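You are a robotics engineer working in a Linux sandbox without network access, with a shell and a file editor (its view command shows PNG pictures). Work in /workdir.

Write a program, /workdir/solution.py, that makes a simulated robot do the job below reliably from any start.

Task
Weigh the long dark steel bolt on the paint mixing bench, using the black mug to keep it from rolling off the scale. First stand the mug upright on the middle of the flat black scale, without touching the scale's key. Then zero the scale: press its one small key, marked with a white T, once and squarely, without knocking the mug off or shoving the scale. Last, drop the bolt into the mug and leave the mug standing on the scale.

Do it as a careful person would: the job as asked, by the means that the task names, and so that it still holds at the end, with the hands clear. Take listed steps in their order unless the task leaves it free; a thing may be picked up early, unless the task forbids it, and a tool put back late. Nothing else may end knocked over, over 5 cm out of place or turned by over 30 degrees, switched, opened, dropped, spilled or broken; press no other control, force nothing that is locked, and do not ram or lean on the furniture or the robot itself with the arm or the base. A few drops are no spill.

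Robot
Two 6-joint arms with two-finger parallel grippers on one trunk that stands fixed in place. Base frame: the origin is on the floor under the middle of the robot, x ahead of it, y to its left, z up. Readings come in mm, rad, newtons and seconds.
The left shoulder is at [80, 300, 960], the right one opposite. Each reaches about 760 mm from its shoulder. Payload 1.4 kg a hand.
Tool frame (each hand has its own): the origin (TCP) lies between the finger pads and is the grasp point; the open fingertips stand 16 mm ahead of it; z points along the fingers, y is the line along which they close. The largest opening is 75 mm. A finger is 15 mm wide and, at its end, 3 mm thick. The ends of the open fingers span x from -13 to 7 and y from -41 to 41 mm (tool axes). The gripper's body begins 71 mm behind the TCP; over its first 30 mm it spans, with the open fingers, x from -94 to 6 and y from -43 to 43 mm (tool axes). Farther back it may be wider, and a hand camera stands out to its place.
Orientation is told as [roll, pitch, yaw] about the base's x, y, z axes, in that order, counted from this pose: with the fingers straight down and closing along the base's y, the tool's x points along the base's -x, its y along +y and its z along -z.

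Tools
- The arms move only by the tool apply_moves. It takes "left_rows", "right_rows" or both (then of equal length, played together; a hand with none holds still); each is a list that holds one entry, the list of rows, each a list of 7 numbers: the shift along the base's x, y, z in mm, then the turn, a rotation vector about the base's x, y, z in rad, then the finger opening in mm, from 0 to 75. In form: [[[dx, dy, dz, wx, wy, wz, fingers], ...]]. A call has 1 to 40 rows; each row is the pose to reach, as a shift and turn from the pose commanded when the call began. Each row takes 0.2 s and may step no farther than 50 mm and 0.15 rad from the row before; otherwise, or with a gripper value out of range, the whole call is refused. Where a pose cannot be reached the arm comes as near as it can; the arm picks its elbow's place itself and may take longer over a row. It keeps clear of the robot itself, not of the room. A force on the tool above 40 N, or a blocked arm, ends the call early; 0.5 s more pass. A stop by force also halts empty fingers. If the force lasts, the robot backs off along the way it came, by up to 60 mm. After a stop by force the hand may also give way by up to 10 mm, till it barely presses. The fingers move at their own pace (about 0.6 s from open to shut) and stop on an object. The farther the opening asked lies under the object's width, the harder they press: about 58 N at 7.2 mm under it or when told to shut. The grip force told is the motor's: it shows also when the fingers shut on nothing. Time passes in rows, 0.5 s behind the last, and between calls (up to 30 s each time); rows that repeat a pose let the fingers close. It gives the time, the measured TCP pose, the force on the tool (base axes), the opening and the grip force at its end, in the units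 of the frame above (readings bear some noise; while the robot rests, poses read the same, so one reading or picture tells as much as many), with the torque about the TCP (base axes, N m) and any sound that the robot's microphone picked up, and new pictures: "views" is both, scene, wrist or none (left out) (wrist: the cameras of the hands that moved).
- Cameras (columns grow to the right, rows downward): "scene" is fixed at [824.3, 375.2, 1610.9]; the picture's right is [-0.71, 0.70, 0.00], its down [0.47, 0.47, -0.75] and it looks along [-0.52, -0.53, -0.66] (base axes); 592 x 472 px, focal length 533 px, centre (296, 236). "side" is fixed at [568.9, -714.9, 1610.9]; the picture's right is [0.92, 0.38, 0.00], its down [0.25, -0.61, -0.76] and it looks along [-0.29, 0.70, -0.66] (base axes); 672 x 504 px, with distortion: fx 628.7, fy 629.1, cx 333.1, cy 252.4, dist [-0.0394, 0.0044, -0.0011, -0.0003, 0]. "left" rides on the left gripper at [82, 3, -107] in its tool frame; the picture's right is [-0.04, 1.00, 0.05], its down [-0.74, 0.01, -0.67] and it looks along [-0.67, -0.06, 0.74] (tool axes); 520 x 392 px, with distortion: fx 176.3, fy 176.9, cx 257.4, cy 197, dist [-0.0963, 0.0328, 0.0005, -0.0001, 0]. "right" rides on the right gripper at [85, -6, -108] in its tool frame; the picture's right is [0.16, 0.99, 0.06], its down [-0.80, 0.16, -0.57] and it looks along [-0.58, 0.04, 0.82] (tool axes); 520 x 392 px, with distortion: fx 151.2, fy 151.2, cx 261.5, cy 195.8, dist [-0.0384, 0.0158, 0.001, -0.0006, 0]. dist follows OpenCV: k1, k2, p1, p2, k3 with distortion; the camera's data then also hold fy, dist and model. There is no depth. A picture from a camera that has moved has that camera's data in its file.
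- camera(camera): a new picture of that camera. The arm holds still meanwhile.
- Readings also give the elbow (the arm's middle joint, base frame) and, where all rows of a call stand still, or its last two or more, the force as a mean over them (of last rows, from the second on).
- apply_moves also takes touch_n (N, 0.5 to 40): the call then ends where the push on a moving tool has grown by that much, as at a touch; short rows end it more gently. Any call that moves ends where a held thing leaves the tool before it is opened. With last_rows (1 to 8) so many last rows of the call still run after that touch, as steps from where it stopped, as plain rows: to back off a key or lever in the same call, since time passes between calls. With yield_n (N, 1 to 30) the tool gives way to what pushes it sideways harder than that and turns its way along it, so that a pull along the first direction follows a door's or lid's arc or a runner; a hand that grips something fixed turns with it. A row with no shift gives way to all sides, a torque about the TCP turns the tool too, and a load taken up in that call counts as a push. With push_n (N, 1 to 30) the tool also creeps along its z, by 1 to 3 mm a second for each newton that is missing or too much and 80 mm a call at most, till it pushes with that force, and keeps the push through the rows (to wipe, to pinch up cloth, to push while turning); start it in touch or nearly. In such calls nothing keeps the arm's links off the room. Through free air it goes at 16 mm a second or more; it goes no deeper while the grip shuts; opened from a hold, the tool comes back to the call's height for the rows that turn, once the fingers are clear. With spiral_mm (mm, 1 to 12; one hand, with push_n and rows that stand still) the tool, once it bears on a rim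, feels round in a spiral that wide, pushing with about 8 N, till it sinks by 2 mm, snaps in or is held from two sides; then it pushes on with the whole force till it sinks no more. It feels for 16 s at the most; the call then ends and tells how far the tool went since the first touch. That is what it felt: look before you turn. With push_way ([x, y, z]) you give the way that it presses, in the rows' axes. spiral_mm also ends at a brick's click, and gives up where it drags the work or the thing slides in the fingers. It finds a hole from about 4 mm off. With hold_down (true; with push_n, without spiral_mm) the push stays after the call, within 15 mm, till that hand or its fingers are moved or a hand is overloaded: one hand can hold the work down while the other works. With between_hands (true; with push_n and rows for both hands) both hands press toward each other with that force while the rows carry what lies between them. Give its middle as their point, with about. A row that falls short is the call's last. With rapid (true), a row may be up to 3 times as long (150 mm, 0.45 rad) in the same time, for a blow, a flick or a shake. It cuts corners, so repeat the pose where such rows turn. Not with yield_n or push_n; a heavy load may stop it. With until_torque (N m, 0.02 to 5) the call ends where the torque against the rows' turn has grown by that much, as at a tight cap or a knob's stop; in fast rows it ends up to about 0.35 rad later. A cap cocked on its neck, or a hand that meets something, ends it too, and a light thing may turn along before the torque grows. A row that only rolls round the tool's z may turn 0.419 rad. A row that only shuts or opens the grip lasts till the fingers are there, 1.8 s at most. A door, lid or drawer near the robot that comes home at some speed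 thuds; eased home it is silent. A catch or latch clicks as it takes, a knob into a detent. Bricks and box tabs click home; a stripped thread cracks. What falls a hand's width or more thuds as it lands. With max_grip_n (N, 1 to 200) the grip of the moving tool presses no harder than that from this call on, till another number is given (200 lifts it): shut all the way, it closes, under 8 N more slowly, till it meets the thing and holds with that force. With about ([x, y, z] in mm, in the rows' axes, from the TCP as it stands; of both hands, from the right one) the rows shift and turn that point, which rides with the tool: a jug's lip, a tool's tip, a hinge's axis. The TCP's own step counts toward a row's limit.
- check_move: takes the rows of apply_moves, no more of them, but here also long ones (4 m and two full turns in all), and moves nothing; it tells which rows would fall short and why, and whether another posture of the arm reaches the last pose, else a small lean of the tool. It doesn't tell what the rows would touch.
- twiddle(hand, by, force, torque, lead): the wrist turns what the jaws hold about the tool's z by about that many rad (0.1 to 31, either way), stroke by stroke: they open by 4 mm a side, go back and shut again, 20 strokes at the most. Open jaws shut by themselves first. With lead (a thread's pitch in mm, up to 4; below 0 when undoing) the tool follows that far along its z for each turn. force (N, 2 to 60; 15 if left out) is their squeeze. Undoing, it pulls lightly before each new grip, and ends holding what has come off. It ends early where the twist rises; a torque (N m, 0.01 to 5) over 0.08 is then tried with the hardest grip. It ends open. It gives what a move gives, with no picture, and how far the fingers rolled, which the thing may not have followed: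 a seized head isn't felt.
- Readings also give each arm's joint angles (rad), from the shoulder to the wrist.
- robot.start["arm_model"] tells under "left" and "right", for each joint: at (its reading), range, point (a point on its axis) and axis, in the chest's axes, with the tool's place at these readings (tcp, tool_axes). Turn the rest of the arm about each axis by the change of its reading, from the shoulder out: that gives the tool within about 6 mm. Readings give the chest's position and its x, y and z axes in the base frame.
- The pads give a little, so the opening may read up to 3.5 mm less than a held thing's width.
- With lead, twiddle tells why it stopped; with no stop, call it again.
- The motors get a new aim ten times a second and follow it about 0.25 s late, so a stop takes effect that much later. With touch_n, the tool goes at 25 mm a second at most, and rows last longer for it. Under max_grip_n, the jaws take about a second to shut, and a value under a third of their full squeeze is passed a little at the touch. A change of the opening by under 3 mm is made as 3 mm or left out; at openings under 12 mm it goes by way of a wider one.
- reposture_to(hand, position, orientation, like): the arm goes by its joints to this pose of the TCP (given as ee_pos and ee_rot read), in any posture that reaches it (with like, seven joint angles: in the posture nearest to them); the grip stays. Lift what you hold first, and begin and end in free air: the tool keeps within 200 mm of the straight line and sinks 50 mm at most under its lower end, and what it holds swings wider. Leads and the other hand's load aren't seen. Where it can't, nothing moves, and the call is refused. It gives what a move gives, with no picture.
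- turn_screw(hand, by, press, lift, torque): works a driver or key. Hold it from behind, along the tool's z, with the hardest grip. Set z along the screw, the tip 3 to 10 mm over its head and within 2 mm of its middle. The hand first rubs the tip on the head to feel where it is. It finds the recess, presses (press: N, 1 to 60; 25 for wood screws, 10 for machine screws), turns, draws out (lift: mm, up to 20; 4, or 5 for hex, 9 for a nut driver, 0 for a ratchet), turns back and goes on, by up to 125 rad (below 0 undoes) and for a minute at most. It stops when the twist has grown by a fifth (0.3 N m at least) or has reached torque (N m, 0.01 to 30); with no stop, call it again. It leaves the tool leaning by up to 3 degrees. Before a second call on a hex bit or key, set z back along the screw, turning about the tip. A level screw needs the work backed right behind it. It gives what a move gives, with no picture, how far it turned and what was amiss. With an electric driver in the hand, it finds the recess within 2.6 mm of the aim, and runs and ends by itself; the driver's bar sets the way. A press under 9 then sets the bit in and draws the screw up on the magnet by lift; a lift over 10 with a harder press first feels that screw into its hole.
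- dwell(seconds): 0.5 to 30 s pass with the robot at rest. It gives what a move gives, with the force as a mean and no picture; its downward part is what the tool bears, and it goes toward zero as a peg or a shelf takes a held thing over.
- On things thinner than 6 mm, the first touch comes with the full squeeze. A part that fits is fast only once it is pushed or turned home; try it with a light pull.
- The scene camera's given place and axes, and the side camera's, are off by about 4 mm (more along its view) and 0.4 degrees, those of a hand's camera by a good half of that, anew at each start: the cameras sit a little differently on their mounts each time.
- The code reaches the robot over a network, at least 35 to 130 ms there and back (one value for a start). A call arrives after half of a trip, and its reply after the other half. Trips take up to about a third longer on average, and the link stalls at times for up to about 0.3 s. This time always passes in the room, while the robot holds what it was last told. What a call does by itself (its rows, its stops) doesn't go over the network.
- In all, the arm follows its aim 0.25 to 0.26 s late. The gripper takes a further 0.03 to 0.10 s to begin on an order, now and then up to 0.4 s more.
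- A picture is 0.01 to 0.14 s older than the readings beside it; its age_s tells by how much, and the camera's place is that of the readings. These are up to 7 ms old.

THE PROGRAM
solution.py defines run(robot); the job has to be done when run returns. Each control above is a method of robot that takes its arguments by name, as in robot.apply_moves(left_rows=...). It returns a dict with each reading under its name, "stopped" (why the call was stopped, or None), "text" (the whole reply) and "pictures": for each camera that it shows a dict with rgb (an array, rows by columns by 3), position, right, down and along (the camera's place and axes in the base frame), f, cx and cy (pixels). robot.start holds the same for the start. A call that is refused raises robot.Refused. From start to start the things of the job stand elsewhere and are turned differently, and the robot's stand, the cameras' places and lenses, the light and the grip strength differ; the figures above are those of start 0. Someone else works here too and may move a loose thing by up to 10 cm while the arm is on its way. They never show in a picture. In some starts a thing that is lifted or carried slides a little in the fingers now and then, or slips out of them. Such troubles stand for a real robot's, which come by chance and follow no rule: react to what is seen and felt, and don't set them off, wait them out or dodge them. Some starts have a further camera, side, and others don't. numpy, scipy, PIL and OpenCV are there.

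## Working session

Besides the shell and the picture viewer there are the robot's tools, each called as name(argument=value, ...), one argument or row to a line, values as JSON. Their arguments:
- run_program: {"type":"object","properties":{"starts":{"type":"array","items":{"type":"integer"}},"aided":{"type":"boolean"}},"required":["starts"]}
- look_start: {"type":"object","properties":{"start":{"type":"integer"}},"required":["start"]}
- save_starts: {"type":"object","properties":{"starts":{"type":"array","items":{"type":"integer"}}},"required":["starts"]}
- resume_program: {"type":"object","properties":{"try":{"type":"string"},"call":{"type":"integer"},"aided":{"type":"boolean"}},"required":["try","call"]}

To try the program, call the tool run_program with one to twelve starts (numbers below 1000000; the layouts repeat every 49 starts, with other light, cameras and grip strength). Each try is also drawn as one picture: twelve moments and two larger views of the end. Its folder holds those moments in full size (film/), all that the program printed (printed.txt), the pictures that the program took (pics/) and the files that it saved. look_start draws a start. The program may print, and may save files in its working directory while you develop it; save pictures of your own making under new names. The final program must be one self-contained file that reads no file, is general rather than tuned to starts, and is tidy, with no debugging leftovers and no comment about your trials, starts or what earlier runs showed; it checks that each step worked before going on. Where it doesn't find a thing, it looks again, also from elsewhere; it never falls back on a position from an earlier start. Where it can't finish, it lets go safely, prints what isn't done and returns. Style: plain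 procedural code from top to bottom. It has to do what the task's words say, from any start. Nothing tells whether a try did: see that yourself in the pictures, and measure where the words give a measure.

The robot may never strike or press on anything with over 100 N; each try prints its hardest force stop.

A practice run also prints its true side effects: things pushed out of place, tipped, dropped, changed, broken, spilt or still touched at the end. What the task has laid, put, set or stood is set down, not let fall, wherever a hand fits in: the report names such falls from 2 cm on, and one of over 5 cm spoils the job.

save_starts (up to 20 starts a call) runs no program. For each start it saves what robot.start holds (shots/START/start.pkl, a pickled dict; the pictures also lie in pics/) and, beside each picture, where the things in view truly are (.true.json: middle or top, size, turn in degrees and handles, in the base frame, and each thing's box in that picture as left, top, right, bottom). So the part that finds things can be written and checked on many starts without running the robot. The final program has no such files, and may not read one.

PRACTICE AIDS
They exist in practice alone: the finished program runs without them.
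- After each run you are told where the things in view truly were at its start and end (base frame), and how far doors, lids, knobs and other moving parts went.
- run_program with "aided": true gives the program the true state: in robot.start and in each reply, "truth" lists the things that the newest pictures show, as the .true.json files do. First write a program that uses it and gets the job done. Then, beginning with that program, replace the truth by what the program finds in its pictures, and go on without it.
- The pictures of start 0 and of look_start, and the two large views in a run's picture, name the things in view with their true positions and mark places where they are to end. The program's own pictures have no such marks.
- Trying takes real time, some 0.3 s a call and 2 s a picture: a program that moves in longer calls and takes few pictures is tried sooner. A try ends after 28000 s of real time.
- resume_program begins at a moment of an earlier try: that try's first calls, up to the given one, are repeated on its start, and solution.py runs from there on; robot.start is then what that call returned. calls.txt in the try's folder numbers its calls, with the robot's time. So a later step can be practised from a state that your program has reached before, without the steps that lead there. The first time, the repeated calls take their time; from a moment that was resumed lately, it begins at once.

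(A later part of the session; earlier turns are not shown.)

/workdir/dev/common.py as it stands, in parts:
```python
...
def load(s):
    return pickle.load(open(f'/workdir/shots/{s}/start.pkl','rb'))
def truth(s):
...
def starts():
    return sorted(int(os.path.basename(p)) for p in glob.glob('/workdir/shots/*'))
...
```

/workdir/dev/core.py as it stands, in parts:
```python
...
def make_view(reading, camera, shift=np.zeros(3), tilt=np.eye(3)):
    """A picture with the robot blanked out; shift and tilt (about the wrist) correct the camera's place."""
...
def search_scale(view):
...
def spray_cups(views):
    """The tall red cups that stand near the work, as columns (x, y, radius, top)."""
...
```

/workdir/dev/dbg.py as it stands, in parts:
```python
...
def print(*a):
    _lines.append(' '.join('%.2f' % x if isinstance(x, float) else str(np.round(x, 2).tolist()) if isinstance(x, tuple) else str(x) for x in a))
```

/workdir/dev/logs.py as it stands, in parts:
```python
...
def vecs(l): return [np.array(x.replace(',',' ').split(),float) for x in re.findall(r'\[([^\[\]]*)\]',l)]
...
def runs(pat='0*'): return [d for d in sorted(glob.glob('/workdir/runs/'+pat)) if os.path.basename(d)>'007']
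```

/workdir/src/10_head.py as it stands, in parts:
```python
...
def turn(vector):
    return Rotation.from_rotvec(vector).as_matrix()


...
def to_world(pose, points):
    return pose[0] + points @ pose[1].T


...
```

```bash
cd /workdir && cat src/50_task*
```

```text
# ---------------------------------------------------------------- finding things

def fixed_views(job):
    for camera in job.fixed:
        yield look(job, camera)


def all_views(job):
    """Pictures of the bench from more and more places: fixed cameras, with the arms elsewhere, and the hands."""
    for outward in (PARKING, 10 * DEG, -20 * DEG):
        park_both(job, outward)
        yield from fixed_views(job)
    park_both(job)
    for hand, side in SIDES.items():
        for x, y in ((480, 40), (640, 40), (640, 280), (480, 280), (480, 420)):
            yield lookout(job, hand, np.array([x, side * y, BENCH_Z]))
        park(job, hand)


def first_found(job, views, search):
    return next((found for found in (search(job, view) for view in views) if found is not None), None)


def find(job, name, search):
    pose = first_found(job, all_views(job), search)
    if pose is None:
        raise Trouble(f"the {name} is not to be seen")
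    return pose


def alike(a, b, distance, angle):
    return level_distance(a[0], b[0]) < distance and np.linalg.norm(turn_vector(a[1] @ b[1].T)) < angle


def scale_in(job, view):
    """The scale in a picture, or None. Where it lies in a new place, that place is noted."""
    if view["name"] in SIDES:
        spread, reaches, tolerance = (6, 6, 5, 0.015, 0.015, 0.025), (26, 16, 10, 6, 4, 2), 25
    else:
        spread, reaches, tolerance = (5, 5, 0.1, 1e-3, 1e-3, 0.02), (6, 5, 4, 2), 9
    seen = None
    if job.scale is not None:
        poses = [fit_outline(view, scale_outline, job.scale, spread, reaches[skip:]) for skip in (0, 2)]
        seen = best_of([(support(view, scale_outline, pose)[0], pose) for pose in poses], 0.64)
        print("SCALE", view["name"], seen and seen[0] - job.scale[0], seen and turn_vector(seen[1] @ job.scale[1].T) / DEG, *[support(view, scale_outline, p) for p in poses])  #D
    seen = seen or search_scale(view)
    if seen is not None and (job.scale is None or not alike(seen, job.scale, tolerance, 10 * DEG)):
        job.scale = np.r_[seen[0][:2], BENCH_Z + SCALE_HEIGHT], turn(heading(seen[1][:, 0]) * Z)
        print("SCALE NEW", job.scale[0], heading(seen[1][:, 0]) / DEG)  #D
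    return seen


def calibrate(job, hand):
    """Measure how a hand truly lies against its readings, from its picture of the scale."""
    for back in (150, 190, 120, 230, 150):
        scale = job.scale
        seen = search_scale(lookout(job, hand, scale[0], back))
        tool = tool_pose(job, hand)
        park(job, hand)
        first_found(job, fixed_views(job), scale_in)
        if seen is not None and job.scale is scale and alike(seen, scale, 70, 15 * DEG):
            wrist, fix = to_world(tool, WRIST), scale[1] @ seen[1].T
            job.tilt[hand] = tool[1].T @ fix @ tool[1]
            job.shift[hand] = scale[0] - (wrist + fix @ (seen[0] - wrist))
            print("CAL", hand, job.shift[hand], turn_vector(job.tilt[hand]) / DEG)  #D
            return
    raise Trouble(f"the {hand} hand's camera does not see the scale")


def survey(job):
    """Find the scale, and make all cameras and both hands agree on its place."""
    find(job, "scale", scale_in)
    for view in fixed_views(job):
        seen = search_scale(view)
        if seen is not None and alike(seen, job.scale, 60, 5 * DEG):
            job.shift[view["name"]] = job.scale[0] - seen[0]
    for hand in SIDES:
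        calibrate(job, hand)


def note_mug(job, view, rim):
    """Note an upright mug's pose, turned to where the pictures of it at this place show its handle."""
    if job.mug is None or level_distance(rim, job.mug[0]) > 25:
        job.handle_votes *= 0.25
    job.handle_votes += handle_evidence(view, (rim, np.eye(3)))
    smooth = gaussian_filter1d(job.handle_votes, 1.6, mode="wrap")
    job.mug = rim, turn(np.argmax(smooth) * 5 * DEG * Z)
    return job.mug


def mug_in(job, view):
    """The mug, standing close to where it was or anywhere on the bench or the scale, or None."""
    def followed(tilt):
        if job.mug is None or view["name"] not in SIDES:
            return []
        poses = [fit_outline(view, mug_outline, job.mug, (8, 8, 6, tilt, tilt, 1e-4), reaches)
                 for reaches in ((20, 12, 7, 4, 2), (7, 4, 2))]
        return [(rate_mug(view, pose, 0.12) - tilt / 2, pose) for pose in poses if abs(pose[0][2] - job.mug[0][2]) < 22]

    fits = followed(0.015)
    if best_of(fits, 0.7) is None:
        fits += followed(0.15)
        for raised_by in (0, SCALE_HEIGHT):
            pose = search_mug(view, BENCH_Z + raised_by)
            if pose is not None and over_scale(job, pose[0]) == bool(raised_by):
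                fits.append((rate_mug(view, pose), pose))
    seen = best_of(fits, 0.47)
    print("MUG", view["name"], seen and seen[0], seen and seen[1][:2, 2] / DEG, tuple(f[0] for f in fits))  #D
    return seen and note_mug(job, view, seen[0])


def over_scale(job, point):
    return bool(beyond_edge(job.scale, point) < 0)


def bolt_in(job, view, near=None, radius=0.0):
    """The bolt, lying free on the bench, or None."""
    seen = search_bolt(without(view, scale_parts(job.scale) + mug_parts(job.mug)), near, radius)
    print("BOLT", view["name"], seen and seen[0], seen and heading(seen[1][:, 2]) / DEG)  #D
    return seen if seen and to_local(job.scale, seen[0])[0] > -BENCH_FRONT else None


def confirmed_bolt(job, view):
    """The bolt in a picture, if it also shows there from another viewpoint; else None."""
    seen = bolt_in(job, view)
    if seen is None:
        return None
    hand = "left" if seen[0][1] > 0 else "right"
    others = itertools.chain((look(job, camera) for camera in job.fixed if camera != view["name"]),
                             (lookout(job, hand, seen[0], back) for back in (30, 100, -20)))
    again = first_found(job, others, lambda job, other: bolt_in(job, other, seen[0], 20))
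    park_both(job)
    return again


def moved_bolt(job, before, was):
    """The bolt, wherever the fixed cameras show it anew since the pictures in which it lay at was; or None."""
    display = to_world(job.scale, DISPLAY + rounded_rectangle(DISPLAY_HALF, 0, 2)[0])
    hidden = [display, to_world(was, np.vstack(bolt_parts())), *mug_parts(job.mug)]
    return search_changes([without(view, hidden, 3) for view in fixed_views(job)], before, job.scale)


def digits_in(job, view):
    view = without(view, mug_parts(job.mug)[:1])
    scale = scale_in(job, view)
    print("DIGITS", view["name"], scale and display_digits(view, scale))  #D
    return scale and display_digits(view, scale)


def display_views(job, hand):
    yield look(job, hand)
    yield lookout(job, hand, job.scale[0])
    park(job, hand)
    yield from fixed_views(job)


def read_display(job, hand):
    """Let the scale settle and count the digits that it shows; None if no camera can read them."""
    job.reading = job.robot.dwell(seconds=3)
    return first_found(job, display_views(job, hand), digits_in)


# ---------------------------------------------------------------- holding things

def is_holding(job, hand):
    return job.opening[hand] == 0 and width(job, hand) > 0.8


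def in_hand(job, hand, pose):
    tool = tool_pose(job, hand)
    return to_local(tool, pose[0]), tool[1].T @ pose[1]


def carried(job, hand, held):
    tool = tool_pose(job, hand)
    return to_world(tool, held[0]), tool[1] @ held[1]


def let_go(job, hand, opening=MUG_OPENING):
    """Open the fingers and draw them up and back."""
    set_fingers(job, hand, opening)
    back = -tool_pose(job, hand)[1][:, 2] * [1, 1, 0]
    move_by(job, hand, 40 * Z + 12 * back)
    move_by(job, hand, 25 * Z + 25 * back)


# ---------------------------------------------------------------- the mug

def mug_at_fingers(job, hand, held):
    """The mug's pose in the hand as the hand's camera shows it, or None."""
    view = look(job, hand)
    poses = [fit_outline(view, mug_outline, carried(job, hand, held), (4, 4, 4, 0.05, 0.05, 1e-4), reaches)
             for reaches in ((25, 14, 8, 4, 2), (8, 4, 2))]
    pose = best_of([(support(view, mug_outline, pose)[0], pose) for pose in poses], 0.45)
    print("HELD", pose and pose[0], pose and pose[1][:2, 2] / DEG, tuple(support(view, mug_outline, p)[0] for p in poses), pose and in_hand(job, hand, pose)[0])  #D
    return pose and in_hand(job, hand, pose)


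def hover_over_mug(job, hand):
    """Bring the open fingers over the mug's wall, following the mug if it moves; gives the plan, or None."""
    for _ in range(4):
        planned = job.mug
        plan = plan_mug(job, hand, planned, to_world(job.scale, PAN + MUG_HEIGHT * Z))
        print("PLAN mug", plan.cost, plan.pitch / DEG, plan.side, plan.take_yaw / DEG, plan.put_yaw / DEG, "handle", heading(planned[1][:, 0]) / DEG)  #D
        for back, up in ((25, 80), (5, 52)):
            position, rotation = rim_grasp(job.mug[0], plan.take_yaw, plan.pitch, plan.side)
            arrive(job, hand, (position + up * Z - back * bearing(plan.take_yaw), rotation), 8)
            if mug_in(job, look(job, hand)) is None:
                return None
            moved = level_distance(job.mug[0], planned[0]) > 20
            if moved or angle_to_handle(job.mug, plan.take_yaw, plan.side) < 62 * DEG:
                lift(job, hand, 80 - up)
                break
        else:
            return plan
    return None


def grip_mug(job, hand, plan):
    """Sink over the mug's wall and shut the fingers; gives the mug's pose in the hand, or None."""
    position, rotation = rim_grasp(job.mug[0], plan.take_yaw, plan.pitch, plan.side)
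    move_to(job, hand, (position + 38 * Z, rotation), 60)
    if lower(job, hand, position) != "there" and tool_pose(job, hand)[0][2] > position[2] + 8:
        return None
    held = mug_at_fingers(job, hand, in_hand(job, hand, job.mug))
    if held is None or level_distance(carried(job, hand, held)[0], job.mug[0]) > 12:
        return None
    set_fingers(job, hand, 0)
    return held if is_holding(job, hand) and width(job, hand) < 20 else None


def carry_mug(job, hand, plan, held):
    """Carry the mug onto the scale from its side, clear of the key, and set it down; ends if it slips out."""
    def foot():
        return to_world(carried(job, hand, held), -MUG_HEIGHT * Z)

    def tool_for(place, up, yaw):
        rotation = hand_rotation(yaw, plan.pitch)
        return np.r_[place[:2], pan_height + up] - rotation @ to_world(held, -MUG_HEIGHT * Z), rotation

    pan_height = foot()[2] + (0 if over_scale(job, foot()) else SCALE_HEIGHT)
    lift(job, hand, pan_height + MUG_CLEARANCE - foot()[2])
    for leg in range(6):
        if not is_holding(job, hand):
            return
        held = mug_at_fingers(job, hand, held) or held
        hidden = mug_parts(carried(job, hand, held))
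        first_found(job, (without(view, hidden) for view in fixed_views(job)), scale_in)
        goal = to_world(job.scale, PAN)
        if leg > 0 and level_distance(foot(), goal) < 10:
            break
        lift(job, hand, pan_height + MUG_CLEARANCE - 4 - foot()[2])
        if not is_holding(job, hand):
            return
        if leg == 0:
            halfway = to_world(job.scale, to_local(job.scale, foot())[1] / 2 * Y)
            move_to(job, hand, tool_for(halfway, MUG_CLEARANCE, (plan.take_yaw + plan.put_yaw) / 2), 100, keep_level=True)
        else:
            move_to(job, hand, tool_for(goal, MUG_CLEARANCE, plan.put_yaw), 100, keep_level=True)
    scale = scale_in(job, without(look(job, hand), mug_parts(carried(job, hand, held)))) or job.scale
    goal = to_world(scale, PAN)
    move_to(job, hand, tool_for(goal, MUG_CLEARANCE - 3, plan.put_yaw), 60, keep_level=True)
    if is_holding(job, hand):
        lower(job, hand, tool_for(goal, 0, plan.put_yaw)[0], 20)
        print("SET", tool_pose(job, hand)[0] - tool_for(goal, 0, plan.put_yaw)[0])  #D


def mug_is_centred(job, view, tolerance):
    """Whether the mug just seen in this picture stands on the middle of the scale."""
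    if level_distance(job.mug[0], job.scale[0]) > 150:
        return False
    scale = scale_in(job, without(view, mug_parts(job.mug))) or job.scale
    print("CENTRED", to_local(scale, job.mug[0] - MUG_HEIGHT * Z) - PAN)  #D
    return level_distance(job.mug[0], to_world(scale, PAN)) < tolerance


def stand_mug_on_scale(job, tolerance=17.0):
    """Look where the mug stands and move it till it stands on the middle of the scale."""
    hand = "right"
    job.opening[hand] = MUG_OPENING
    for attempt in range(9):
        if job.mug is None:
            find(job, "mug", mug_in)
        view = lookout(job, hand, job.mug[0], 50)
        if mug_in(job, view) is None:
            job.mug = None
            continue
        if mug_is_centred(job, view, tolerance + attempt):
            return
        plan = hover_over_mug(job, hand)
        if plan is None:
            continue
        held = grip_mug(job, hand, plan)
        if held is not None:
            carry_mug(job, hand, plan, held)
            rim, rotation = carried(job, hand, held)
            rim[2] = BENCH_Z + MUG_HEIGHT + SCALE_HEIGHT * over_scale(job, rim)
            turned = heading(rotation[:, 0]) - heading(job.mug[1][:, 0])
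            job.handle_votes = np.roll(job.handle_votes, round(turned / (5 * DEG))) / 2
            job.mug = rim, turn(turned * Z) @ job.mug[1]
        let_go(job, hand)
    raise Trouble("the mug could not be carried to the scale's middle")


def keep_mug_on_scale(job):
    """Look at the mug again, and put it back if it has been moved."""
    stand_mug_on_scale(job, 30.0)


# ---------------------------------------------------------------- the key

def hover_over_key(job, hand, rotation):
    """Bring the shut fingertips over the key; gives the tool's position at the key, or None if something is amiss."""
    job.opening[hand] = 0
    planned, tip = job.scale, rotation @ (FINGERTIP + 3 * X)
    travel(job, hand, (to_world(planned, KEY) + 48 * Z - tip, rotation))
    view = without(look(job, hand), mug_parts(job.mug)[:1])
    scale = scale_in(job, view) or planned
    if job.scale is not planned or display_digits(view, scale) == 1:
        return None
    key = search_key(view, to_world(scale, KEY))
    if key is None:
        return None
    move_to(job, hand, (key + 32 * Z - tip, rotation), 40)
    closer = search_key(look(job, hand), key)
    print("KEY", key - to_world(scale, KEY), closer is not None and closer - key)  #D
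    key = key if closer is None else closer
    move_to(job, hand, (key + 19 * Z - tip, rotation), 40)
    return key - tip


def zero_scale(job):
    """Press the key once; it is tried again only if it neither clicked nor zeroed the display."""
    for _ in range(4):
        plans = {hand: plan_press(job, hand) for hand in SIDES}
        hand = min(SIDES, key=lambda hand: plans[hand][0] + 2 * SIDES[hand])
        print("PLAN press", hand, plans[hand][0], Rotation.from_matrix(plans[hand][1] @ FINGERS_DOWN).as_euler("ZXY") / DEG)  #D
        at_key = hover_over_key(job, hand, plans[hand][1])
        if at_key is not None:
            clicked = lower(job, hand, at_key, 14) == "click"
            print("PRESS", clicked, tool_pose(job, hand)[0] - at_key)  #D
            move_by(job, hand, -(5 if clicked else 9) * Z, 12)
            clicked = clicked or heard_click(job)
            lift(job, hand, 35)
            for _ in range(3):
                digits = read_display(job, hand)
                if digits == 1 or (clicked and digits is None):
                    return
            if clicked:
                raise Trouble("the key clicked, but the display did not go to zero")
        keep_mug_on_scale(job)
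    raise Trouble("the key could not be pressed")


# ---------------------------------------------------------------- the bolt

def hover_over_bolt(job, hand, bolt, grasp):
    """Bring the open fingers over the bolt; gives its pose as seen from there, or None if it has moved."""
    for go, up in ((travel, 50), (arrive, 27)):
        position, rotation = bolt_grasp(bolt, *grasp, up)
        go(job, hand, (position, rotation))
        view = look(job, hand)
        seen = bolt_in(job, view, bolt[0], 80)
        if seen is None:
            continue
        # From so low, the picture tells the direction to the bolt much better than its distance.
        ray = unit(seen[0] - view["eye"])
        position = seen[0] + ray * np.clip((bolt[0] - seen[0]) @ ray, 7 / ray[2], -7 / ray[2])
        turned = wrapped(2 * (heading(seen[1][:, 2]) - heading(bolt[1][:, 2]))) / 2
        if level_distance(position, bolt[0]) > 22 or abs(turned) > 20 * DEG:
            return None
        bolt = position, turn(turned * Z) @ bolt[1]
    return bolt


def sink_to_bolt(job, hand, bolt, grasp):
    """Sink till the fingertips touch the ground, further from the scale each time that one lands on its edge."""
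    aside = finger_room(job.scale, bolt, grasp[3])
    (above, rotation), (position, _) = bolt_grasp(bolt, *grasp, 19 + 9 * aside.any()), bolt_grasp(bolt, *grasp)
    for shift in aside + np.outer(range(0, 13, 3), unit(aside)):
        lift(job, hand, above[2] - tool_pose(job, hand)[0][2])
        move_to(job, hand, (above + shift, rotation), 40)
        lower(job, hand, position + shift, 20)
        print("DOWN", tool_pose(job, hand)[0] - position)  #D
        if not aside.any() or tool_pose(job, hand)[0][2] < position[2] + 11:
            return


def grip_bolt(job, hand, bolt, grasp):
    """Shut the fingers on the bolt and lift it; gives its pose in the hand, or None."""
    position, rotation = bolt_grasp(bolt, *grasp)
    sink_to_bolt(job, hand, bolt, grasp)
    # A leaning hand stands on one fingertip and sinks further as the fingers come together.
    set_fingers(job, hand, 2 * SHANK_RADIUS + 3)
    move_by(job, hand, -25 * abs(rotation[2, 1]) * Z, 12)
    print("DEEP", tool_pose(job, hand)[0] - position)  #D
    look(job, hand)  #D
    set_fingers(job, hand, 0)
    print("GRIP", width(job, hand))  #D
    if not 4 < width(job, hand) < 23:
        set_fingers(job, hand, BOLT_OPENING)
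    lift(job, hand, 25)
    look(job, hand)  #D
    return (to_local((position, rotation), bolt[0]), rotation.T @ bolt[1]) if is_holding(job, hand) else None


def drop_bolt(job, hand, held):
    """Reach into the mug with the bolt and open the fingers; tells whether it was let go in there."""
    for _ in range(4):
        planned = job.mug
        for go, back, up in ((travel, 30, 35), (arrive, 0, 18)):
            (position, rotation), _ = plan_release(job, hand, held)
            lowest = to_world((position, rotation), to_world(held, np.vstack(bolt_parts())))[:, 2].min()
            print("PLAN release", Rotation.from_matrix(rotation @ FINGERS_DOWN).as_euler("ZXY") / DEG, lowest - job.mug[0][2])  #D
            above = position + (job.mug[0][2] + up - lowest) * Z
            go(job, hand, (above - back * bearing(azimuth(hand, position)), rotation))
            if not is_holding(job, hand):
                return False
            bolt = [to_world(carried(job, hand, held), part) for part in bolt_parts()]
            if mug_in(job, without(look(job, hand), bolt, 4)) is None:
                find(job, "mug", mug_in)
                mug_in(job, lookout(job, hand, job.mug[0], 50))
                break
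            if level_distance(job.mug[0], planned[0]) > 22:
                break
        else:
            (position, rotation), _ = plan_release(job, hand, held)
            arrive(job, hand, (np.r_[position[:2], above[2] - 5], rotation), 5, 40)
            lower(job, hand, position)
            print("IN", tool_pose(job, hand)[0] - position)  #D
            look(job, "scene")  #D
            if not is_holding(job, hand):
                return False
            if tool_pose(job, hand)[0][2] < above[2] - up - 15:
                let_go(job, hand, RELEASE_OPENING)
                return True
            lift(job, hand, 40)
    raise Trouble("the bolt could not be brought into the mug")


def fetch_bolt(job, bolt, obstacles):
    """Pick the bolt up with the hand that suits it best; gives that hand, and the bolt's pose in it or None."""
    hand = min(SIDES, key=lambda hand: plan_bolt(job, hand, bolt, obstacles)[0])
    job.opening[hand] = BOLT_OPENING
    bolt = bolt_in(job, lookout(job, hand, bolt[0], 30), bolt[0], 120) or bolt
    cost, grasp = plan_bolt(job, hand, bolt, obstacles)
    print("PLAN bolt", hand, cost, np.array(grasp) / [DEG, DEG, DEG, 1])  #D
    if cost > 110 and level_distance(bolt[0], job.mug[0]) < 120:
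        raise Trouble("the bolt lies too close to the mug to be picked up")
    bolt = hover_over_bolt(job, hand, bolt, grasp)
    return hand, bolt and grip_bolt(job, hand, bolt, grasp)


def put_bolt_in_mug(job):
    """Fetch the bolt, again if it slips out, till the display shows its weight and it is nowhere but in the mug."""
    bolt = first_place = find(job, "bolt", confirmed_bolt)
    before = list(fixed_views(job))
    obstacles = spray_cups(before)
    for _ in range(8):
        hand, held = fetch_bolt(job, bolt, np.vstack([obstacles, mug_columns(job.mug)]))
        digits = 1
        if held is not None:
            dropped = drop_bolt(job, hand, held)
            lookout(job, hand, job.scale[0])
            digits = read_display(job, hand)
            if dropped and digits != 1:
                return
        park_both(job)
        bolt = moved_bolt(job, before, first_place)
        if digits == 2 and (bolt is None or beyond_edge(job.scale, bolt[0]) > BOLT_HALF):
            return
        bolt = bolt or find(job, "bolt", confirmed_bolt)
    raise Trouble("the bolt could not be picked up and carried")


# ---------------------------------------------------------------- the job

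def clear_hands(job):
    """Set down whatever is still held, and take both hands away."""
    for hand in SIDES:
        if is_holding(job, hand):
            lower(job, hand, np.r_[tool_pose(job, hand)[0][:2], BENCH_Z])
            let_go(job, hand)
    with contextlib.suppress(Trouble):
        park_both(job)


def run(robot):
    cameras = list(robot.start["pictures"])
    job = SimpleNamespace(robot=robot, reading=robot.start, scale=None, mug=None, handle_votes=np.zeros(72),
                          fixed=[camera for camera in cameras if camera not in SIDES], parked={},
                          shift={camera: np.zeros(3) for camera in cameras},
                          tilt={hand: np.eye(3) for hand in SIDES}, opening={hand: MUG_OPENING for hand in SIDES})
    steps = [(survey, "find the scale"),
             (stand_mug_on_scale, "stand the mug on the scale"),
             (zero_scale, "zero the scale"),
             (put_bolt_in_mug, "drop the bolt into the mug"),
             (keep_mug_on_scale, "see that the mug still stands on the scale")]
    try:
        while steps:
            steps[0][0](job)
            steps.pop(0)
        print("Done: the bolt is in the mug on the zeroed scale.")
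    except (Trouble, robot.Refused) as trouble:
        print(f"Not done: {'; '.join(name for _, name in steps)}. Reason: {trouble}.")
    clear_hands(job)
```

```bash
cd /workdir && cat dev/t_cup.py dev/logs.py dev/common.py dev/dbg.py dev/ed.py dev/sum.py dev/inj.py dev/noside.py dev/build.sh dev/tr.sh; ls runs* | tail -30
```

```text
from logs import *
import sys
out=[]; c.print=lambda *a: out.append(a)
first=True
for d in runs(sys.argv[1]):
    L=pickle.load(open(d+'/log.pkl','rb')); rd=[];cur={};cups=[]
    for n,kw,o in L:
        cur={**cur,**o}; rd.append(cur); tr=o.get('truth') or []
        if isinstance(tr,dict): tr=tr.get('things',[])
        for t in tr:
            if t['name']=='spray gun cup' and not any(np.linalg.norm(np.array(t['centre'])-q)<30 for q in cups):
                cups.append(np.array(t['centre']))
                if first: print(t)
            if t['name']=='kitchen scale tare button': key=np.array(t['centre'])
    first=False
    last={}; scale=None; cal={}; SH={}
    for l in open(d+'/trace.txt'):
        w=l.split()
        if l.startswith(' #'):
            if w[1]=='camera': last[w[2]]=int(w[0][1:])
        elif l.startswith('SCALE NEW') and scale is None:
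            scale=(vecs(l)[0],c.turn(float(w[-1])*c.DEG*c.Z)); off=c.to_world(scale,c.KEY)-key
        elif l.startswith('CAL'):
            cal[w[1]]=(vecs(l)[0],c.turn(np.radians(vecs(l)[1])))
            for k in ('scene','side'):
                if k in last and k not in cal:
                    s=c.search_scale(c.make_view(rd[last[k]],k)); cal[k]=(scale[0]-s[0] if s else np.zeros(3),)
        elif l.startswith('PLAN bolt'):
            print(d.split('/')[-1].replace('start',''),end=' ')
            for cams in ((['scene'],['scene',w[2]],['scene','side',w[2]])):
                if any(k not in last for k in cams): continue
                c.spray_cups([c.make_view(rd[last[k]],k,*cal[k]) for k in cams]); P=list(out[-1][1:]); s=''
                for q in cups:
                    m=[i for i,p in enumerate(P) if np.linalg.norm(p[:2]-(q+off)[:2])<45]
                    if m: p=P.pop(m[0]); s+='%d(%.0f) '%(np.linalg.norm(p[:2]-(q+off)[:2]),p[2])
                    else: s+='MISS '
                print(s+' '.join('F%d,%d(%.1f)'%tuple(p) for p in P),end='| ')
            print(); break
from common import *
import core as c, re
from types import SimpleNamespace
c.print=lambda *a:None
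def vecs(l): return [np.array(x.replace(',',' ').split(),float) for x in re.findall(r'\[([^\[\]]*)\]',l)]
def moments(d,tag):
    """yields (call, camera, view, job, truth, offset, line) for trace lines that begin with tag"""
    L=pickle.load(open(d+'/log.pkl','rb')); rd=[];cur={};T={};Ts=[]
    for n,kw,o in L:
        cur={**cur,**o}; rd.append(cur)
        tr=o.get('truth') or []
        if isinstance(tr,dict): tr=tr.get('things',[])
        T={**T,**{t['name']:t for t in tr}}; Ts.append(T)
    if not T: return
    old=os.path.basename(d)<'009'; cal={}; job=SimpleNamespace(scale=None,mug=None,handle_votes=np.zeros(72))
    for l in open(d+'/trace.txt'):
        w=l.split()
        if l.startswith(' #'):
            i=int(w[0][1:])
            if w[1]=='camera': cam=w[2]
        elif l.startswith('SCALE NEW') and job.scale is None:
            off=vecs(l)[0]-scale_truth(Ts[-1])[0]; job.scale=(vecs(l)[0],scale_truth(Ts[-1])[1])
        elif l.startswith('CAL'): cal[w[1]]=(vecs(l)[0],c.turn(np.radians(vecs(l)[1])))
        elif l.startswith(tag):
            sh,ti=cal.get(cam,(np.zeros(3),np.eye(3)))
            if old and cam in cal:
                R=c.read_pose(rd[i],cam)[1]; sh=sh+R@(ti-np.eye(3))@c.WRIST
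            yield i,cam,c.make_view(rd[i],cam,sh,ti),job,Ts[i],off,l
def runs(pat='0*'): return [d for d in sorted(glob.glob('/workdir/runs/'+pat)) if os.path.basename(d)>'007']
import pickle, json, glob, os, numpy as np, cv2
def load(s):
    return pickle.load(open(f'/workdir/shots/{s}/start.pkl','rb'))
def truth(s):
    out={}
    allt=[]
    for f in sorted(glob.glob(f'/workdir/shots/{s}/pics/*.true.json')):
        for t in json.load(open(f))['things']:
            out.setdefault(t['name'],t)
            key=(t['name'],tuple(t.get('centre',t.get('top'))))
            if key not in [k for k,_ in allt]: allt.append((key,t))
    out['_all']=[t for _,t in allt]
    return out
def starts():
    return sorted(int(os.path.basename(p)) for p in glob.glob('/workdir/shots/*'))
def montage(ims, cols, path, labels=None):
    h=max(i.shape[0] for i in ims); w=max(i.shape[1] for i in ims)
    rows=(len(ims)+cols-1)//cols
    M=np.zeros((rows*h,cols*w,3),np.uint8)
    for k,i in enumerate(ims):
        if i.ndim==2: i=np.dstack([i]*3)
        i=np.ascontiguousarray(i).copy()
        if labels is not None: cv2.putText(i,str(labels[k]),(5,20),0,0.6,(255,255,0),2)
        M[k//cols*h:k//cols*h+i.shape[0],k%cols*w:k%cols*w+i.shape[1]]=i
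    cv2.imwrite(path,M[...,::-1])
from scipy.spatial.transform import Rotation as Rot
np.set_printoptions(suppress=True,precision=2,linewidth=200)
R0=np.diag([-1.,1,-1])
def toolR(rot): return Rot.from_euler('xyz',rot).as_matrix()@R0
def proj(p,X):
    X=np.atleast_2d(np.asarray(X,float))
    R=np.array([p['right'],p['down'],p['along']])
    c=(X-p['position'])@R.T
    x=c[:,0]/c[:,2]; y=c[:,1]/c[:,2]
    k1,k2,p1,p2,k3=p.get('dist',[0]*5)
    r=x*x+y*y; g=1+k1*r+k2*r*r+k3*r**3
    xd=x*g+2*p1*x*y+p2*(r+2*x*x); yd=y*g+p1*(r+2*y*y)+2*p2*x*y
    return np.c_[xd*p['f']+p['cx'],yd*p.get('fy',p['f'])+p['cy']]
def crop(im,c,r,k,gamma=1.0):
    M=np.array([[k,0,-k*(c[0]-r)],[0,k,-k*(c[1]-r)]],float)
    o=cv2.warpAffine(im,M,(int(2*r*k),int(2*r*k)),flags=cv2.INTER_CUBIC)
    if gamma!=1: o=(255*(o/255.)**gamma).astype(np.uint8)
    return o
def rz(a):
    return np.array([[np.cos(a),-np.sin(a),0],[np.sin(a),np.cos(a),0],[0,0,1]])
def scale_truth(t):
    p=t['kitchen scale pan']; R=rz(np.radians(p['yaw']+90))
    return np.array(p['top'])-R@[18,0,0],R
def mug_truth(t):
    m=t['mug']; a=np.radians(m['yaw'])
    return np.array(m['centre'])+[-19*np.cos(a),-19*np.sin(a),-47.5],a
def rect(p,o,ax,ay,xs,ys):
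    X,Y=np.meshgrid(xs,ys)
    P=o+X.reshape(-1,1)*ax+Y.reshape(-1,1)*ay
    u=proj(p,P).astype(np.float32).reshape(*X.shape,2)
    return cv2.remap(p['rgb'],u[...,0],u[...,1],cv2.INTER_CUBIC)
def show(c,v,centre,r,size,outs=(),gamma=.8):
    u=c.project(v,np.array(centre,float)); k=size/(2*r)
    im=v['rgb'].copy(); m=np.isnan(v['grey']); im[m]=im[m]*[1,.8,.8]+[30,0,0]
    o=np.ascontiguousarray(crop(np.clip(im,0,255).astype(np.uint8),u,r,k,gamma))
    for ol,pose in outs:
        e,_=c.find_edges(v,ol,pose,3)
        for q,f in zip(c.project(v,c.to_world(pose,e['points'])),e['found']&(abs(e['miss'])<1.5)):
            cv2.circle(o,tuple(np.round((q-u+r)*k).astype(int)),1,(0,255,0) if f else (255,0,255),-1)
    return o


import pickle as _pickle, traceback as _tb, builtins as _bi
np.set_printoptions(suppress=True, precision=1, linewidth=200)
_run = run
class _Spy:
    def __init__(s, r):
        s.r = r; s.start = r.start; s.Refused = r.Refused; s.log = [('start', {}, r.start)]; s.last = r.start
    def __getattr__(s, name):
        def call(**kw):
            try:
                out = getattr(s.r, name)(**kw)
            except s.Refused as e:
                print('REFUSED', name, e); raise
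            s.log.append((name, kw, out)); n = len(s.log) - 1
            if name == 'apply_moves':
                h = 'left' if 'left_rows' in kw else 'right'; rows = kw[h + '_rows'][0]
                extra = [k + ':' + str(v) for k, v in out.items() if 'reach' in k or 'sound' in k or 'heard' in k]
                print(' #%d t%.0f' % (n, out['time']), h[0], len(rows), 'cmd', np.array(rows[-1][:3]), 'got', np.array(out[h + '_ee_pos']) - s.last[h + '_ee_pos'],
                      'at', np.array(out[h + '_ee_pos']), 'F', np.array(out[h + '_force']), 'g', rows[-1][6], out[h + '_gripper_width'], out['stopped'] or '', *extra)
                s.last = out
            else:
                print(' #%d' % n, name, *kw.values())
            return out
        return call
def run(robot):
    spy = _Spy(robot)
    try:
        _run(spy)
    except Exception:
        print('CRASH', _tb.format_exc())
    _pickle.dump(spy.log, open('log.pkl', 'wb'))
    open('trace.txt', 'w').write('\n'.join(_lines) + '\n')
    for l in _lines:
        if l.startswith(('CRASH', 'Not done', 'REFUSED')): _bi.print(l[-600:])
_lines = []
def print(*a):
    _lines.append(' '.join('%.2f' % x if isinstance(x, float) else str(np.round(x, 2).tolist()) if isinstance(x, tuple) else str(x) for x in a))
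def ed(name, *pairs):
    import glob
    p=glob.glob(f'/workdir/src/{name}*')[0]; s=open(p).read()
    for a,b in zip(pairs[::2],pairs[1::2]):
        assert s.count(a)==1,(s.count(a),a)
        s=s.replace(a,b)
    open(p,'w').write(s)
def fn(name, func, text):
    import glob,re
    p=glob.glob(f'/workdir/src/{name}*')[0]; s=open(p).read()
    m=re.search(r'^def '+func+r'\(.*?(?=\n\n\n|\n*\Z)',s,re.S|re.M)
    s=s[:m.start()]+text.strip('\n')+s[m.end():]
    open(p,'w').write(s)
from logs import *
import sys
for d in runs(sys.argv[1]):
    t=open(d+'/trace.txt').read().split('\n'); g=lambda k:[l for l in t if l.startswith(k)]
    f=lambda k,j=0:' '.join(str(vecs(l)[j].round().astype(int).tolist()).replace(' ','') for l in g(k))
    print(d.split('start')[1],'mug',[int(float(l.split()[3])) for l in g('PLAN mug')],'set',f('SET'),'ctr',f('CENTRED'),'prs',f('PLAN press'),f('PRESS'),'blt',f('PLAN bolt'),f('DOWN'),[l.split()[1] for l in g('GRIP')],'in',f('IN '),
      'dig',''.join(l.split()[2][0] for l in g('DIGITS')),'none',[l.split()[0]+l.split()[1][:2] for l in t if 'None None' in l],
      [l.split()[0]+(re.search(r'heard:.*|stopped.{40}|out of reach',l).group(0)[-22:]) for l in t if re.search('heard|stopped|out of reach',l)],t[-2][:4] if 0 else (g('Done')+g('Not')+g('CRASH'))[0][:8])

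_drop, _send = drop_bolt, send
_state = {'n': 0, 'budget': None}
def send(job, hand, shifts, turns=np.zeros(3), **options):
    b = _state['budget']
    if b is None or not is_holding(job, hand):
        return _send(job, hand, shifts, turns, **options)
    if b > len(shifts):
        _state['budget'] -= len(shifts)
        return _send(job, hand, shifts, turns, **options)
    _state['budget'] = None
    _send(job, hand, shifts[:b], (turns + 0 * shifts)[:b])
    set_fingers(job, hand, 23); set_fingers(job, hand, 0)
    print('SLIP', tool_pose(job, hand)[0] - job.mug[0])
    return 'the held thing left the tool'
def drop_bolt(job, hand, held):
    _state['n'] += 1
    if _state['n'] > 4:
        return _drop(job, hand, held)
    _state['budget'] = int(np.random.default_rng().integers(4, 42))
    out = _drop(job, hand, held)
    _state['budget'] = None
    print('INJECT')
    park_both(job); list(fixed_views(job))
    return out

_run0 = run
def run(robot):
    robot.start = dict(robot.start, pictures={k: v for k, v in robot.start['pictures'].items() if k != 'side'})
    _run0(robot)
#!/bin/bash
# build.sh [debug]
cd /workdir; cat src/[0-9]*.py > dev/core.py
if [ -n "$1" ]; then cat dev/core.py dev/$1.py > solution.py; fi
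#!/bin/bash
# tr.sh RUN_startN [from to]: compact trace;  G=regex to filter
for f in /workdir/runs/$1; do echo "== $(basename $f)"
if [ -z "$2" ]; then awk '/^ #/{n=$1} /^[A-Z]/{print n, $0; next} /stopped|heard|reach|^  /{print}' $f/trace.txt | grep -E "${G:-.}"; else sed -n "/^ #$2 /,/^ #$3 /p" $f/trace.txt; fi | sed 's/  */ /g; s/\[ /[/g' | cut -c1-${W:-200}; done
010_start12
010_start13
010_start14
010_start15
010_start20
010_start21
010_start22
010_start23
010_start4
011_start13
011_start19
011_start21
012_start0
012_start11
012_start13
012_start20
012_start21
012_start4
013_start1
013_start12
013_start14
013_start22
013_start3
013_start5
014_start2
014_start24
014_start25
014_start26
014_start33
014_start39
```

```bash
cd /workdir/dev && time python t_cup.py '01[04]*' 2>&1 | tail -20
```

```text
{'name': 'spray gun cup', 'centre': [429.0, 380.0, 928.0], 'size': [78.0, 78.0, 115.0], 'yaw': -100.0, 'tilt': 0, 'foot_top_z': [871.0, 986.0]}
{'name': 'spray gun cup', 'centre': [569.0, 385.0, 928.0], 'size': [78.0, 78.0, 115.0], 'yaw': -101.0, 'tilt': 0, 'foot_top_z': [871.0, 986.0]}
010_11 MISS MISS | MISS 5(8) | 10(7) 5(15) | 
010_12 8(8) 7(8) F510,-325(0.7)| 8(8) 8(13) | 8(14) 8(19) | 
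010_13 MISS MISS | 10(7) 22(1) | 3(14) 4(8) | 
010_14 10(0) MISS F970,-160(0.2)| 4(8) 3(6) F970,-160(0.2)| 4(14) 3(13) | 
010_15 10(7) 15(6) | 10(7) 11(9) | 10(7) 11(9) | 
010_20 1(8) 9(8) | 1(8) 4(13) | 1(8) 4(19) | 
010_21 MISS 7(6) | MISS 4(10) F510,570(0.0)| MISS 4(12) | 
010_22 5(6) 9(6) | 5(12) 9(12) | 5(20) 4(18) | 
010_23 4(3) 6(5) F110,-420(0.5)| 9(7) 8(11) F110,-420(0.5)| 4(11) 8(12) | 
010_4 13(0) 3(6) F260,205(1.8)| 13(0) 3(11) F260,205(1.8)| 4(8) 3(19) | 
014_2 4(7) 6(8) F935,-195(0.2)| 3(13) 1(13) | 
014_24 4(7) 19(7) | 3(14) 3(13) | 
014_25 4(5) 4(5) | 4(5) 7(11) | 
014_26 1(8) 0(8) F595,-295(0.1)| 10(10) 6(15) | 
014_33 3(6) 21(3) | 3(5) 2(8) | 
014_39 MISS MISS | MISS 7(8) | 
real	0m21.608s
user	0m19.684s
sys	0m2.087s
```

```bash
cd /workdir && ls runs/014_start25 runs/014_start25/film | head -40; cat dev/pics.py
```

```text
runs/014_start25:
calls.txt
film
film.png
log.pkl
pics
printed.txt
solution.py
trace.txt

runs/014_start25/film:
00_0s.png
01_13s.png
02_27s.png
03_38s.png
04_59s.png
05_72s.png
06_98s.png
07_117s.png
08_138s.png
09_167s.png
10_195s.png
11_232s.png
from common import *
import sys
k=float(sys.argv[1]); ims=[];lab=[]
for a in sys.argv[2:]:
    if '_' in a:
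        r,s=a.split('_'); L=pickle.load(open(f'/workdir/runs/{r}_start{s}/log.pkl','rb')); continue
    a,_,z=a.partition('z')
    for n,p in L[int(a)][2]['pictures'].items():
        im=p['rgb']
        if z: 
            z=float(z); h,w=im.shape[:2]; im=im[int(h/2-h/2/z):int(h/2+h/2/z),int(w/2-w/2/z):int(w/2+w/2/z)]
        ims.append((255*(cv2.resize(im,(int(520*k),int(392*k)),interpolation=cv2.INTER_CUBIC if z else cv2.INTER_AREA)/255.)**.8).astype(np.uint8)); lab.append(s+':'+a)
montage(ims,min(len(ims),int(1700/(520*k))),'/workdir/view/a.png',lab)
```

View /workdir/runs/014_start39/film.png

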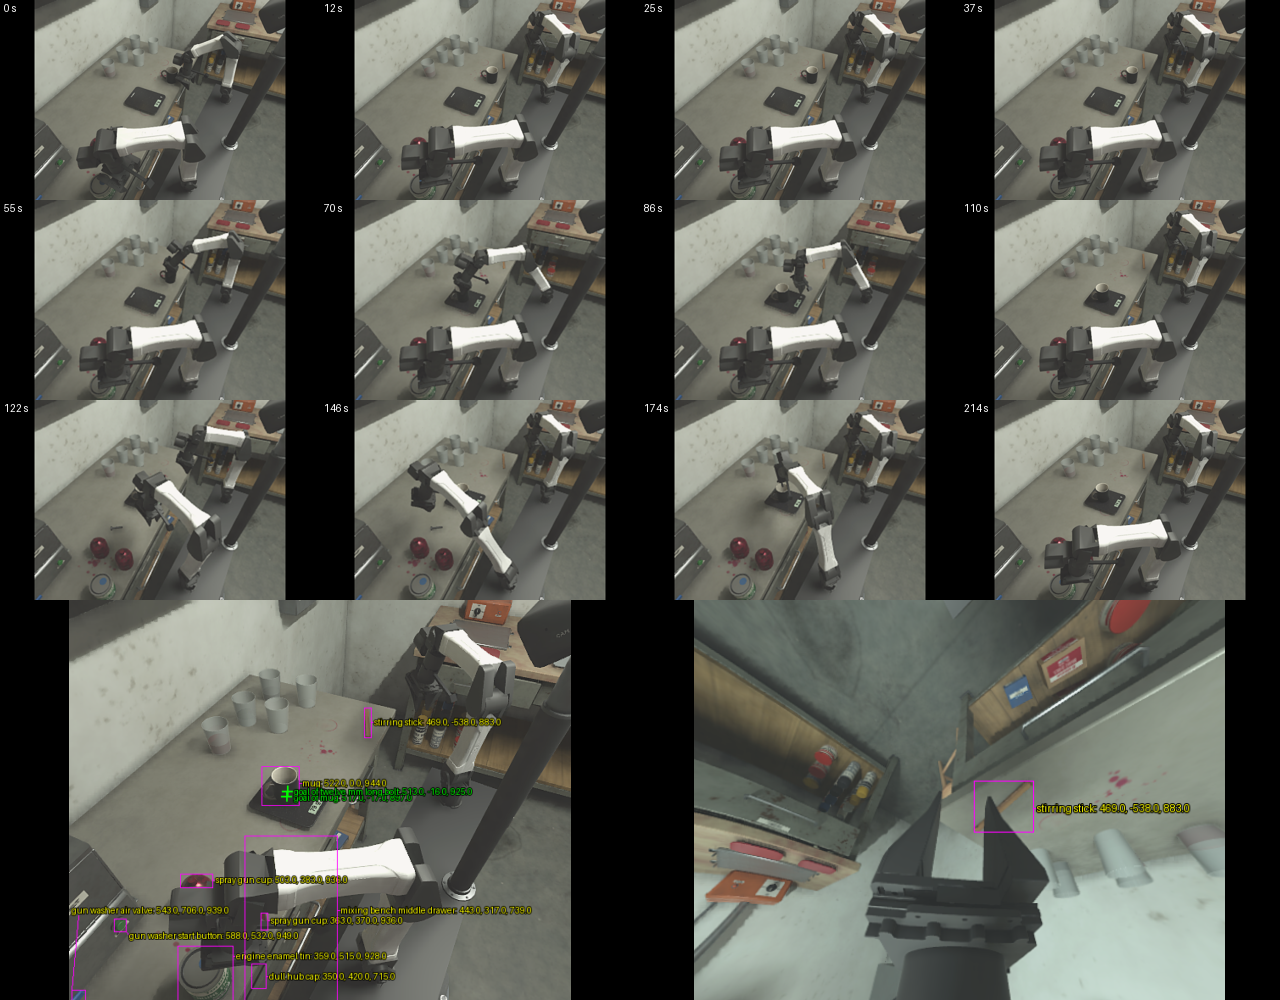

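```bash
cd /workdir/dev && python - <<'E'
from common import *
for s in starts():
    t=truth(s)
    cups=[]
    for x in t['_all']:
        if x['name']=='spray gun cup' and not any(np.linalg.norm(np.array(x['centre'])-q)<30 for q in cups): cups.append(np.array(x['centre']))
    b=[x for x in t['_all'] if 'bolt' in x['name']]
    print(s,[c[:2].astype(int).tolist() for c in cups],[(x['name'],x['centre'][:2]) for x in b], 'd',[int(np.linalg.norm(c[:2]-b[0]['centre'][:2])) for c in cups] if b else None)
print(set(x['name'] for s in starts() for x in truth(s)['_all']))
E
```

```text
0 [[371, 398], [535, 362]] [('twelve mm long bolt', [462.0, 182.0])] d [234, 194]
1 [[388, 486], [527, 499]] [('twelve mm long bolt', [558.0, 256.0])] d [286, 244]
2 [[501, 352], [640, 338]] [('twelve mm long bolt', [504.0, 260.0])] d [92, 156]
3 [[447, 273], [623, 312]] [('twelve mm long bolt', [496.0, 166.0])] d [117, 193]
4 [[388, 391], [528, 384]] [('twelve mm long bolt', [572.0, 281.0])] d [214, 112]
5 [[434, 347], [572, 362]] [('twelve mm long bolt', [554.0, 200.0])] d [189, 162]
6 [[381, 325], [520, 334]] [('twelve mm long bolt', [523.0, 173.0])] d [208, 161]
7 [[420, 327], [560, 325]] [('twelve mm long bolt', [521.0, 166.0])] d [190, 163]
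8 [[414, 393], [554, 402]] [('twelve mm long bolt', [611.0, 213.0])] d [266, 197]
9 [[441, 458], [579, 473]] [('twelve mm long bolt', [447.0, 308.0])] d [150, 211]
10 [[423, 417], [563, 410]] [('twelve mm long bolt', [586.0, 229.0])] d [248, 182]
11 [[429, 380], [569, 385]] [('twelve mm long bolt', [609.0, 237.0])] d [229, 153]
12 [[475, 438], [615, 422]] [('twelve mm long bolt', [559.0, 177.0])] d [274, 251]
13 [[445, 238], [587, 309]] [('twelve mm long bolt', [508.0, 54.0])] d [194, 266]
14 [[388, 363], [527, 377]] [('twelve mm long bolt', [442.0, 198.0])] d [173, 198]
15 [[440, 334], [591, 322]] [('twelve mm long bolt', [425.0, 109.0])] d [225, 270]
16 [[373, 515], [513, 520]] [('twelve mm long bolt', [455.0, 359.0])] d [176, 171]
17 [[511, 426], [679, 473]] [('twelve mm long bolt', [535.0, 322.0])] d [106, 208]
18 [[412, 342], [528, 322]] [('twelve mm long bolt', [395.0, 83.0])] d [259, 273]
19 [[390, 432], [530, 439]] [('twelve mm long bolt', [414.0, 248.0])] d [185, 223]
20 [[427, 345], [567, 342]] [('twelve mm long bolt', [596.0, 216.0])] d [212, 129]
21 [[411, 519], [519, 432]] [('twelve mm long bolt', [565.0, 216.0])] d [339, 220]
22 [[484, 320], [618, 333]] [('twelve mm long bolt', [518.0, 151.0])] d [172, 207]
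23 [[430, 269], [570, 266]] [('twelve mm long bolt', [478.0, 123.0])] d [153, 170]
24 [[464, 440], [604, 430]] [('twelve mm long bolt', [483.0, 264.0])] d [177, 205]
25 [[470, 357], [610, 357]] [('twelve mm long bolt', [567.0, 255.0])] d [140, 110]
26 [[380, 444], [520, 458]] [('twelve mm long bolt', [397.0, 225.0])] d [219, 263]
27 [[447, 238], [586, 224]] [('twelve mm long bolt', [531.0, -16.0])] d [267, 246]
28 [[381, 301], [521, 296]] [('twelve mm long bolt', [423.0, 108.0])] d [197, 212]
29 [[390, 308]] [('twelve mm long bolt', [541.0, 166.0])] d [207]
30 [[452, 475], [571, 435]] [('twelve mm long bolt', [502.0, 221.0])] d [258, 224]
31 [[420, 266], [508, 204]] [('twelve mm long bolt', [421.0, -27.0])] d [293, 246]
32 [[373, 436], [525, 502]] [('twelve mm long bolt', [521.0, 360.0])] d [166, 142]
33 [[463, 335], [569, 304]] [('twelve mm long bolt', [549.0, 197.0])] d [162, 108]
34 [[414, 365], [553, 378]] [('twelve mm long bolt', [478.0, 167.0])] d [208, 223]
35 [[406, 259], [546, 247]] [('twelve mm long bolt', [400.0, 33.0])] d [226, 259]
36 [[445, 215], [606, 143]] [('twelve mm long bolt', [494.0, -17.0])] d [237, 195]
37 [[508, 406], [646, 409]] [('twelve mm long bolt', [679.0, 203.0])] d [265, 208]
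38 [[410, 469], [549, 466]] [('twelve mm long bolt', [466.0, 217.0])] d [258, 262]
39 [[363, 370], [503, 383]] [('twelve mm long bolt', [523.0, 236.0])] d [208, 148]
{'kitchen scale tare button', 'stirring stick', 'kitchen scale', 'trim clip', 'grommet', 'mixing bench middle drawer', 'mixing bench right drawer', 'mixing cup', 'indicator lens', 'gun washer start button', 'gun washer air valve', 'mug', 'kitchen scale pan', 'twelve mm long bolt', 'engine enamel tin', 'spray gun cup', 'dull hub cap', 'underseal tin'}
```

```bash
cd /workdir/dev && cat > t_cup2.py <<'E'
from logs import *
import sys
out=[]; c.print=lambda *a: out.append(a)
for d in runs(sys.argv[1]):
    L=pickle.load(open(d+'/log.pkl','rb')); rd=[];cur={};cups=[]
    for n,kw,o in L:
        cur={**cur,**o}; rd.append(cur); tr=o.get('truth') or []
        if isinstance(tr,dict): tr=tr.get('things',[])
        for t in tr:
            if t['name']=='spray gun cup' and not any(np.linalg.norm(np.array(t['centre'])-q)<30 for q in cups):
                cups.append(np.array(t['centre']))
            if t['name']=='kitchen scale tare button': key=np.array(t['centre'])
    last={}; scale=None; cal={}; V=[]
    for l in open(d+'/trace.txt'):
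        w=l.split()
        if l.startswith(' #'):
            if w[1]=='camera': last[w[2]]=int(w[0][1:])
            if V and V[-1]=='next' and w[1]=='camera':
                V[-1]=c.make_view(rd[last['scene']],'scene',*cal['scene']); break
        elif l.startswith('SCALE NEW') and scale is None:
            scale=(vecs(l)[0],c.turn(float(w[-1])*c.DEG*c.Z)); off=c.to_world(scale,c.KEY)-key
        elif l.startswith('CAL'):
            cal[w[1]]=(vecs(l)[0],c.turn(np.radians(vecs(l)[1])))
            for k in ('scene','side'):
                if k in last and k not in cal:
                    s=c.search_scale(c.make_view(rd[last[k]],k)); cal[k]=(scale[0]-s[0] if s else np.zeros(3),)
            if w[1]=='left': V+=[c.make_view(rd[last[k]],k,*cal[k]) for k in ('left','scene')]
        elif l.startswith('IN '): V.append('next')
    if len(V)<3: continue
    print(d.split('/')[-1].replace('start',''),end=' ')
    for vs in (V[:1],V[2:],[V[0],V[2]],V):
        c.spray_cups(vs); P=list(out[-1][1:]); s=''
        for q in cups:
            m=[i for i,p in enumerate(P) if np.linalg.norm(p[:2]-(q+off)[:2])<45]
            if m: p=P.pop(m[0]); s+='%d(%.0f) '%(np.linalg.norm(p[:2]-(q+off)[:2]),p[2])
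            else: s+='MISS '
        print(s+' '.join('F%d,%d(%.1f)'%tuple(p) for p in P),end='| ')
    print()
E
python t_cup2.py '01[034]*'; python t_cup2.py '009*'
```

```text
010_11 MISS 16(0) | MISS MISS | MISS 16(0) | MISS 16(0) | 
010_12 MISS 3(5) F780,570(0.3)| 8(7) 7(8) F510,-325(0.7)| 8(7) 3(12) F780,570(0.3)| 8(15) 7(19) F780,570(0.3)| 
010_13 MISS 38(0) | MISS MISS | MISS 38(0) | MISS 38(0) | 
010_14 MISS 14(0) | MISS MISS F970,-160(0.2)| MISS 14(0) F970,-160(0.2)| 15(0) 14(0) F970,-160(0.3)| 
010_15 MISS MISS | 10(6) 15(7) | 10(6) 15(7) | 10(13) 15(13) | 
010_20 MISS MISS | 14(5) 9(8) | 14(5) 9(8) | 3(12) 9(16) | 
010_21 MISS 7(5) F165,-370(0.3) F645,570(0.3)| MISS 7(3) | MISS 7(8) F165,-370(0.3)| 2(8) 7(16) F165,-370(0.3)| 
010_22 MISS MISS | 5(6) 4(6) | 5(6) 4(6) | 5(13) 9(11) | 
010_23 MISS MISS | 4(2) 6(4) F130,-355(1.2)| 4(2) 6(4) F130,-355(1.2)| 4(5) 6(9) | 
010_4 MISS 13(1) F265,135(0.0)| 3(6) 3(7) | 3(6) 3(7) | 3(6) 3(13) | 
013_14 MISS 3(0) | 10(0) MISS F970,-160(0.2)| 10(0) 3(0) F970,-160(0.2)| 10(0) 3(0) F970,-160(0.3)| 
013_22 MISS MISS | 1(6) 9(6) | 1(6) 9(6) | 1(12) 9(11) | 
013_5 MISS MISS | 2(5) 0(8) | 2(5) 0(8) | 2(13) 0(15) | 
014_2 MISS 6(0) F745,405(0.0)| 20(5) 6(8) F935,-195(0.2)| 20(5) 1(7) | 9(12) 6(15) | 
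014_24 MISS 3(3) F750,560(0.3)| MISS 19(6) | MISS 3(8) | 4(7) 3(15) | 
014_25 MISS MISS | 7(5) 4(5) | 7(5) 4(5) | 7(10) 4(10) | 
014_26 MISS MISS | 23(1) 5(7) F595,-295(0.1)| 23(1) 5(7) | 10(9) 0(15) | 
014_33 MISS MISS F275,120(0.0)| 3(5) 21(3) | 3(5) 16(2) | 3(11) 17(5) | 
014_39 MISS MISS | 4(7) 2(7) | 4(7) 2(7) | 4(7) 7(9) | 
009_1 MISS 15(0) | 3(0) MISS | 3(0) 15(0) | 6(8) 11(8) | 
009_10 MISS 6(0) | MISS 9(5) | MISS 6(5) | 7(8) 6(13) | 
009_3 MISS MISS | 20(4) MISS | 20(4) MISS | 13(7) MISS | 
009_30 MISS 5(0) F670,495(0.2)| 1(4) 25(1) F500,265(1.7)| 1(4) 5(1) F670,495(0.2)| 10(10) 9(8) | 
009_36 MISS 2(1) | 3(1) 13(7) F305,-375(0.0)| 3(1) 6(7) | 3(9) 9(15) | 
009_5 MISS MISS | 2(3) 5(7) | 2(3) 5(7) | 2(11) 5(15) | 
009_6 MISS MISS | 2(5) 6(6) | 2(5) 6(6) | 8(8) 6(12) | 
009_7 MISS 11(0) F655,395(0.2)| MISS 7(3) | MISS 7(2) | 2(8) 7(11) | 
009_8 MISS MISS | MISS MISS | MISS MISS | MISS MISS | 
```

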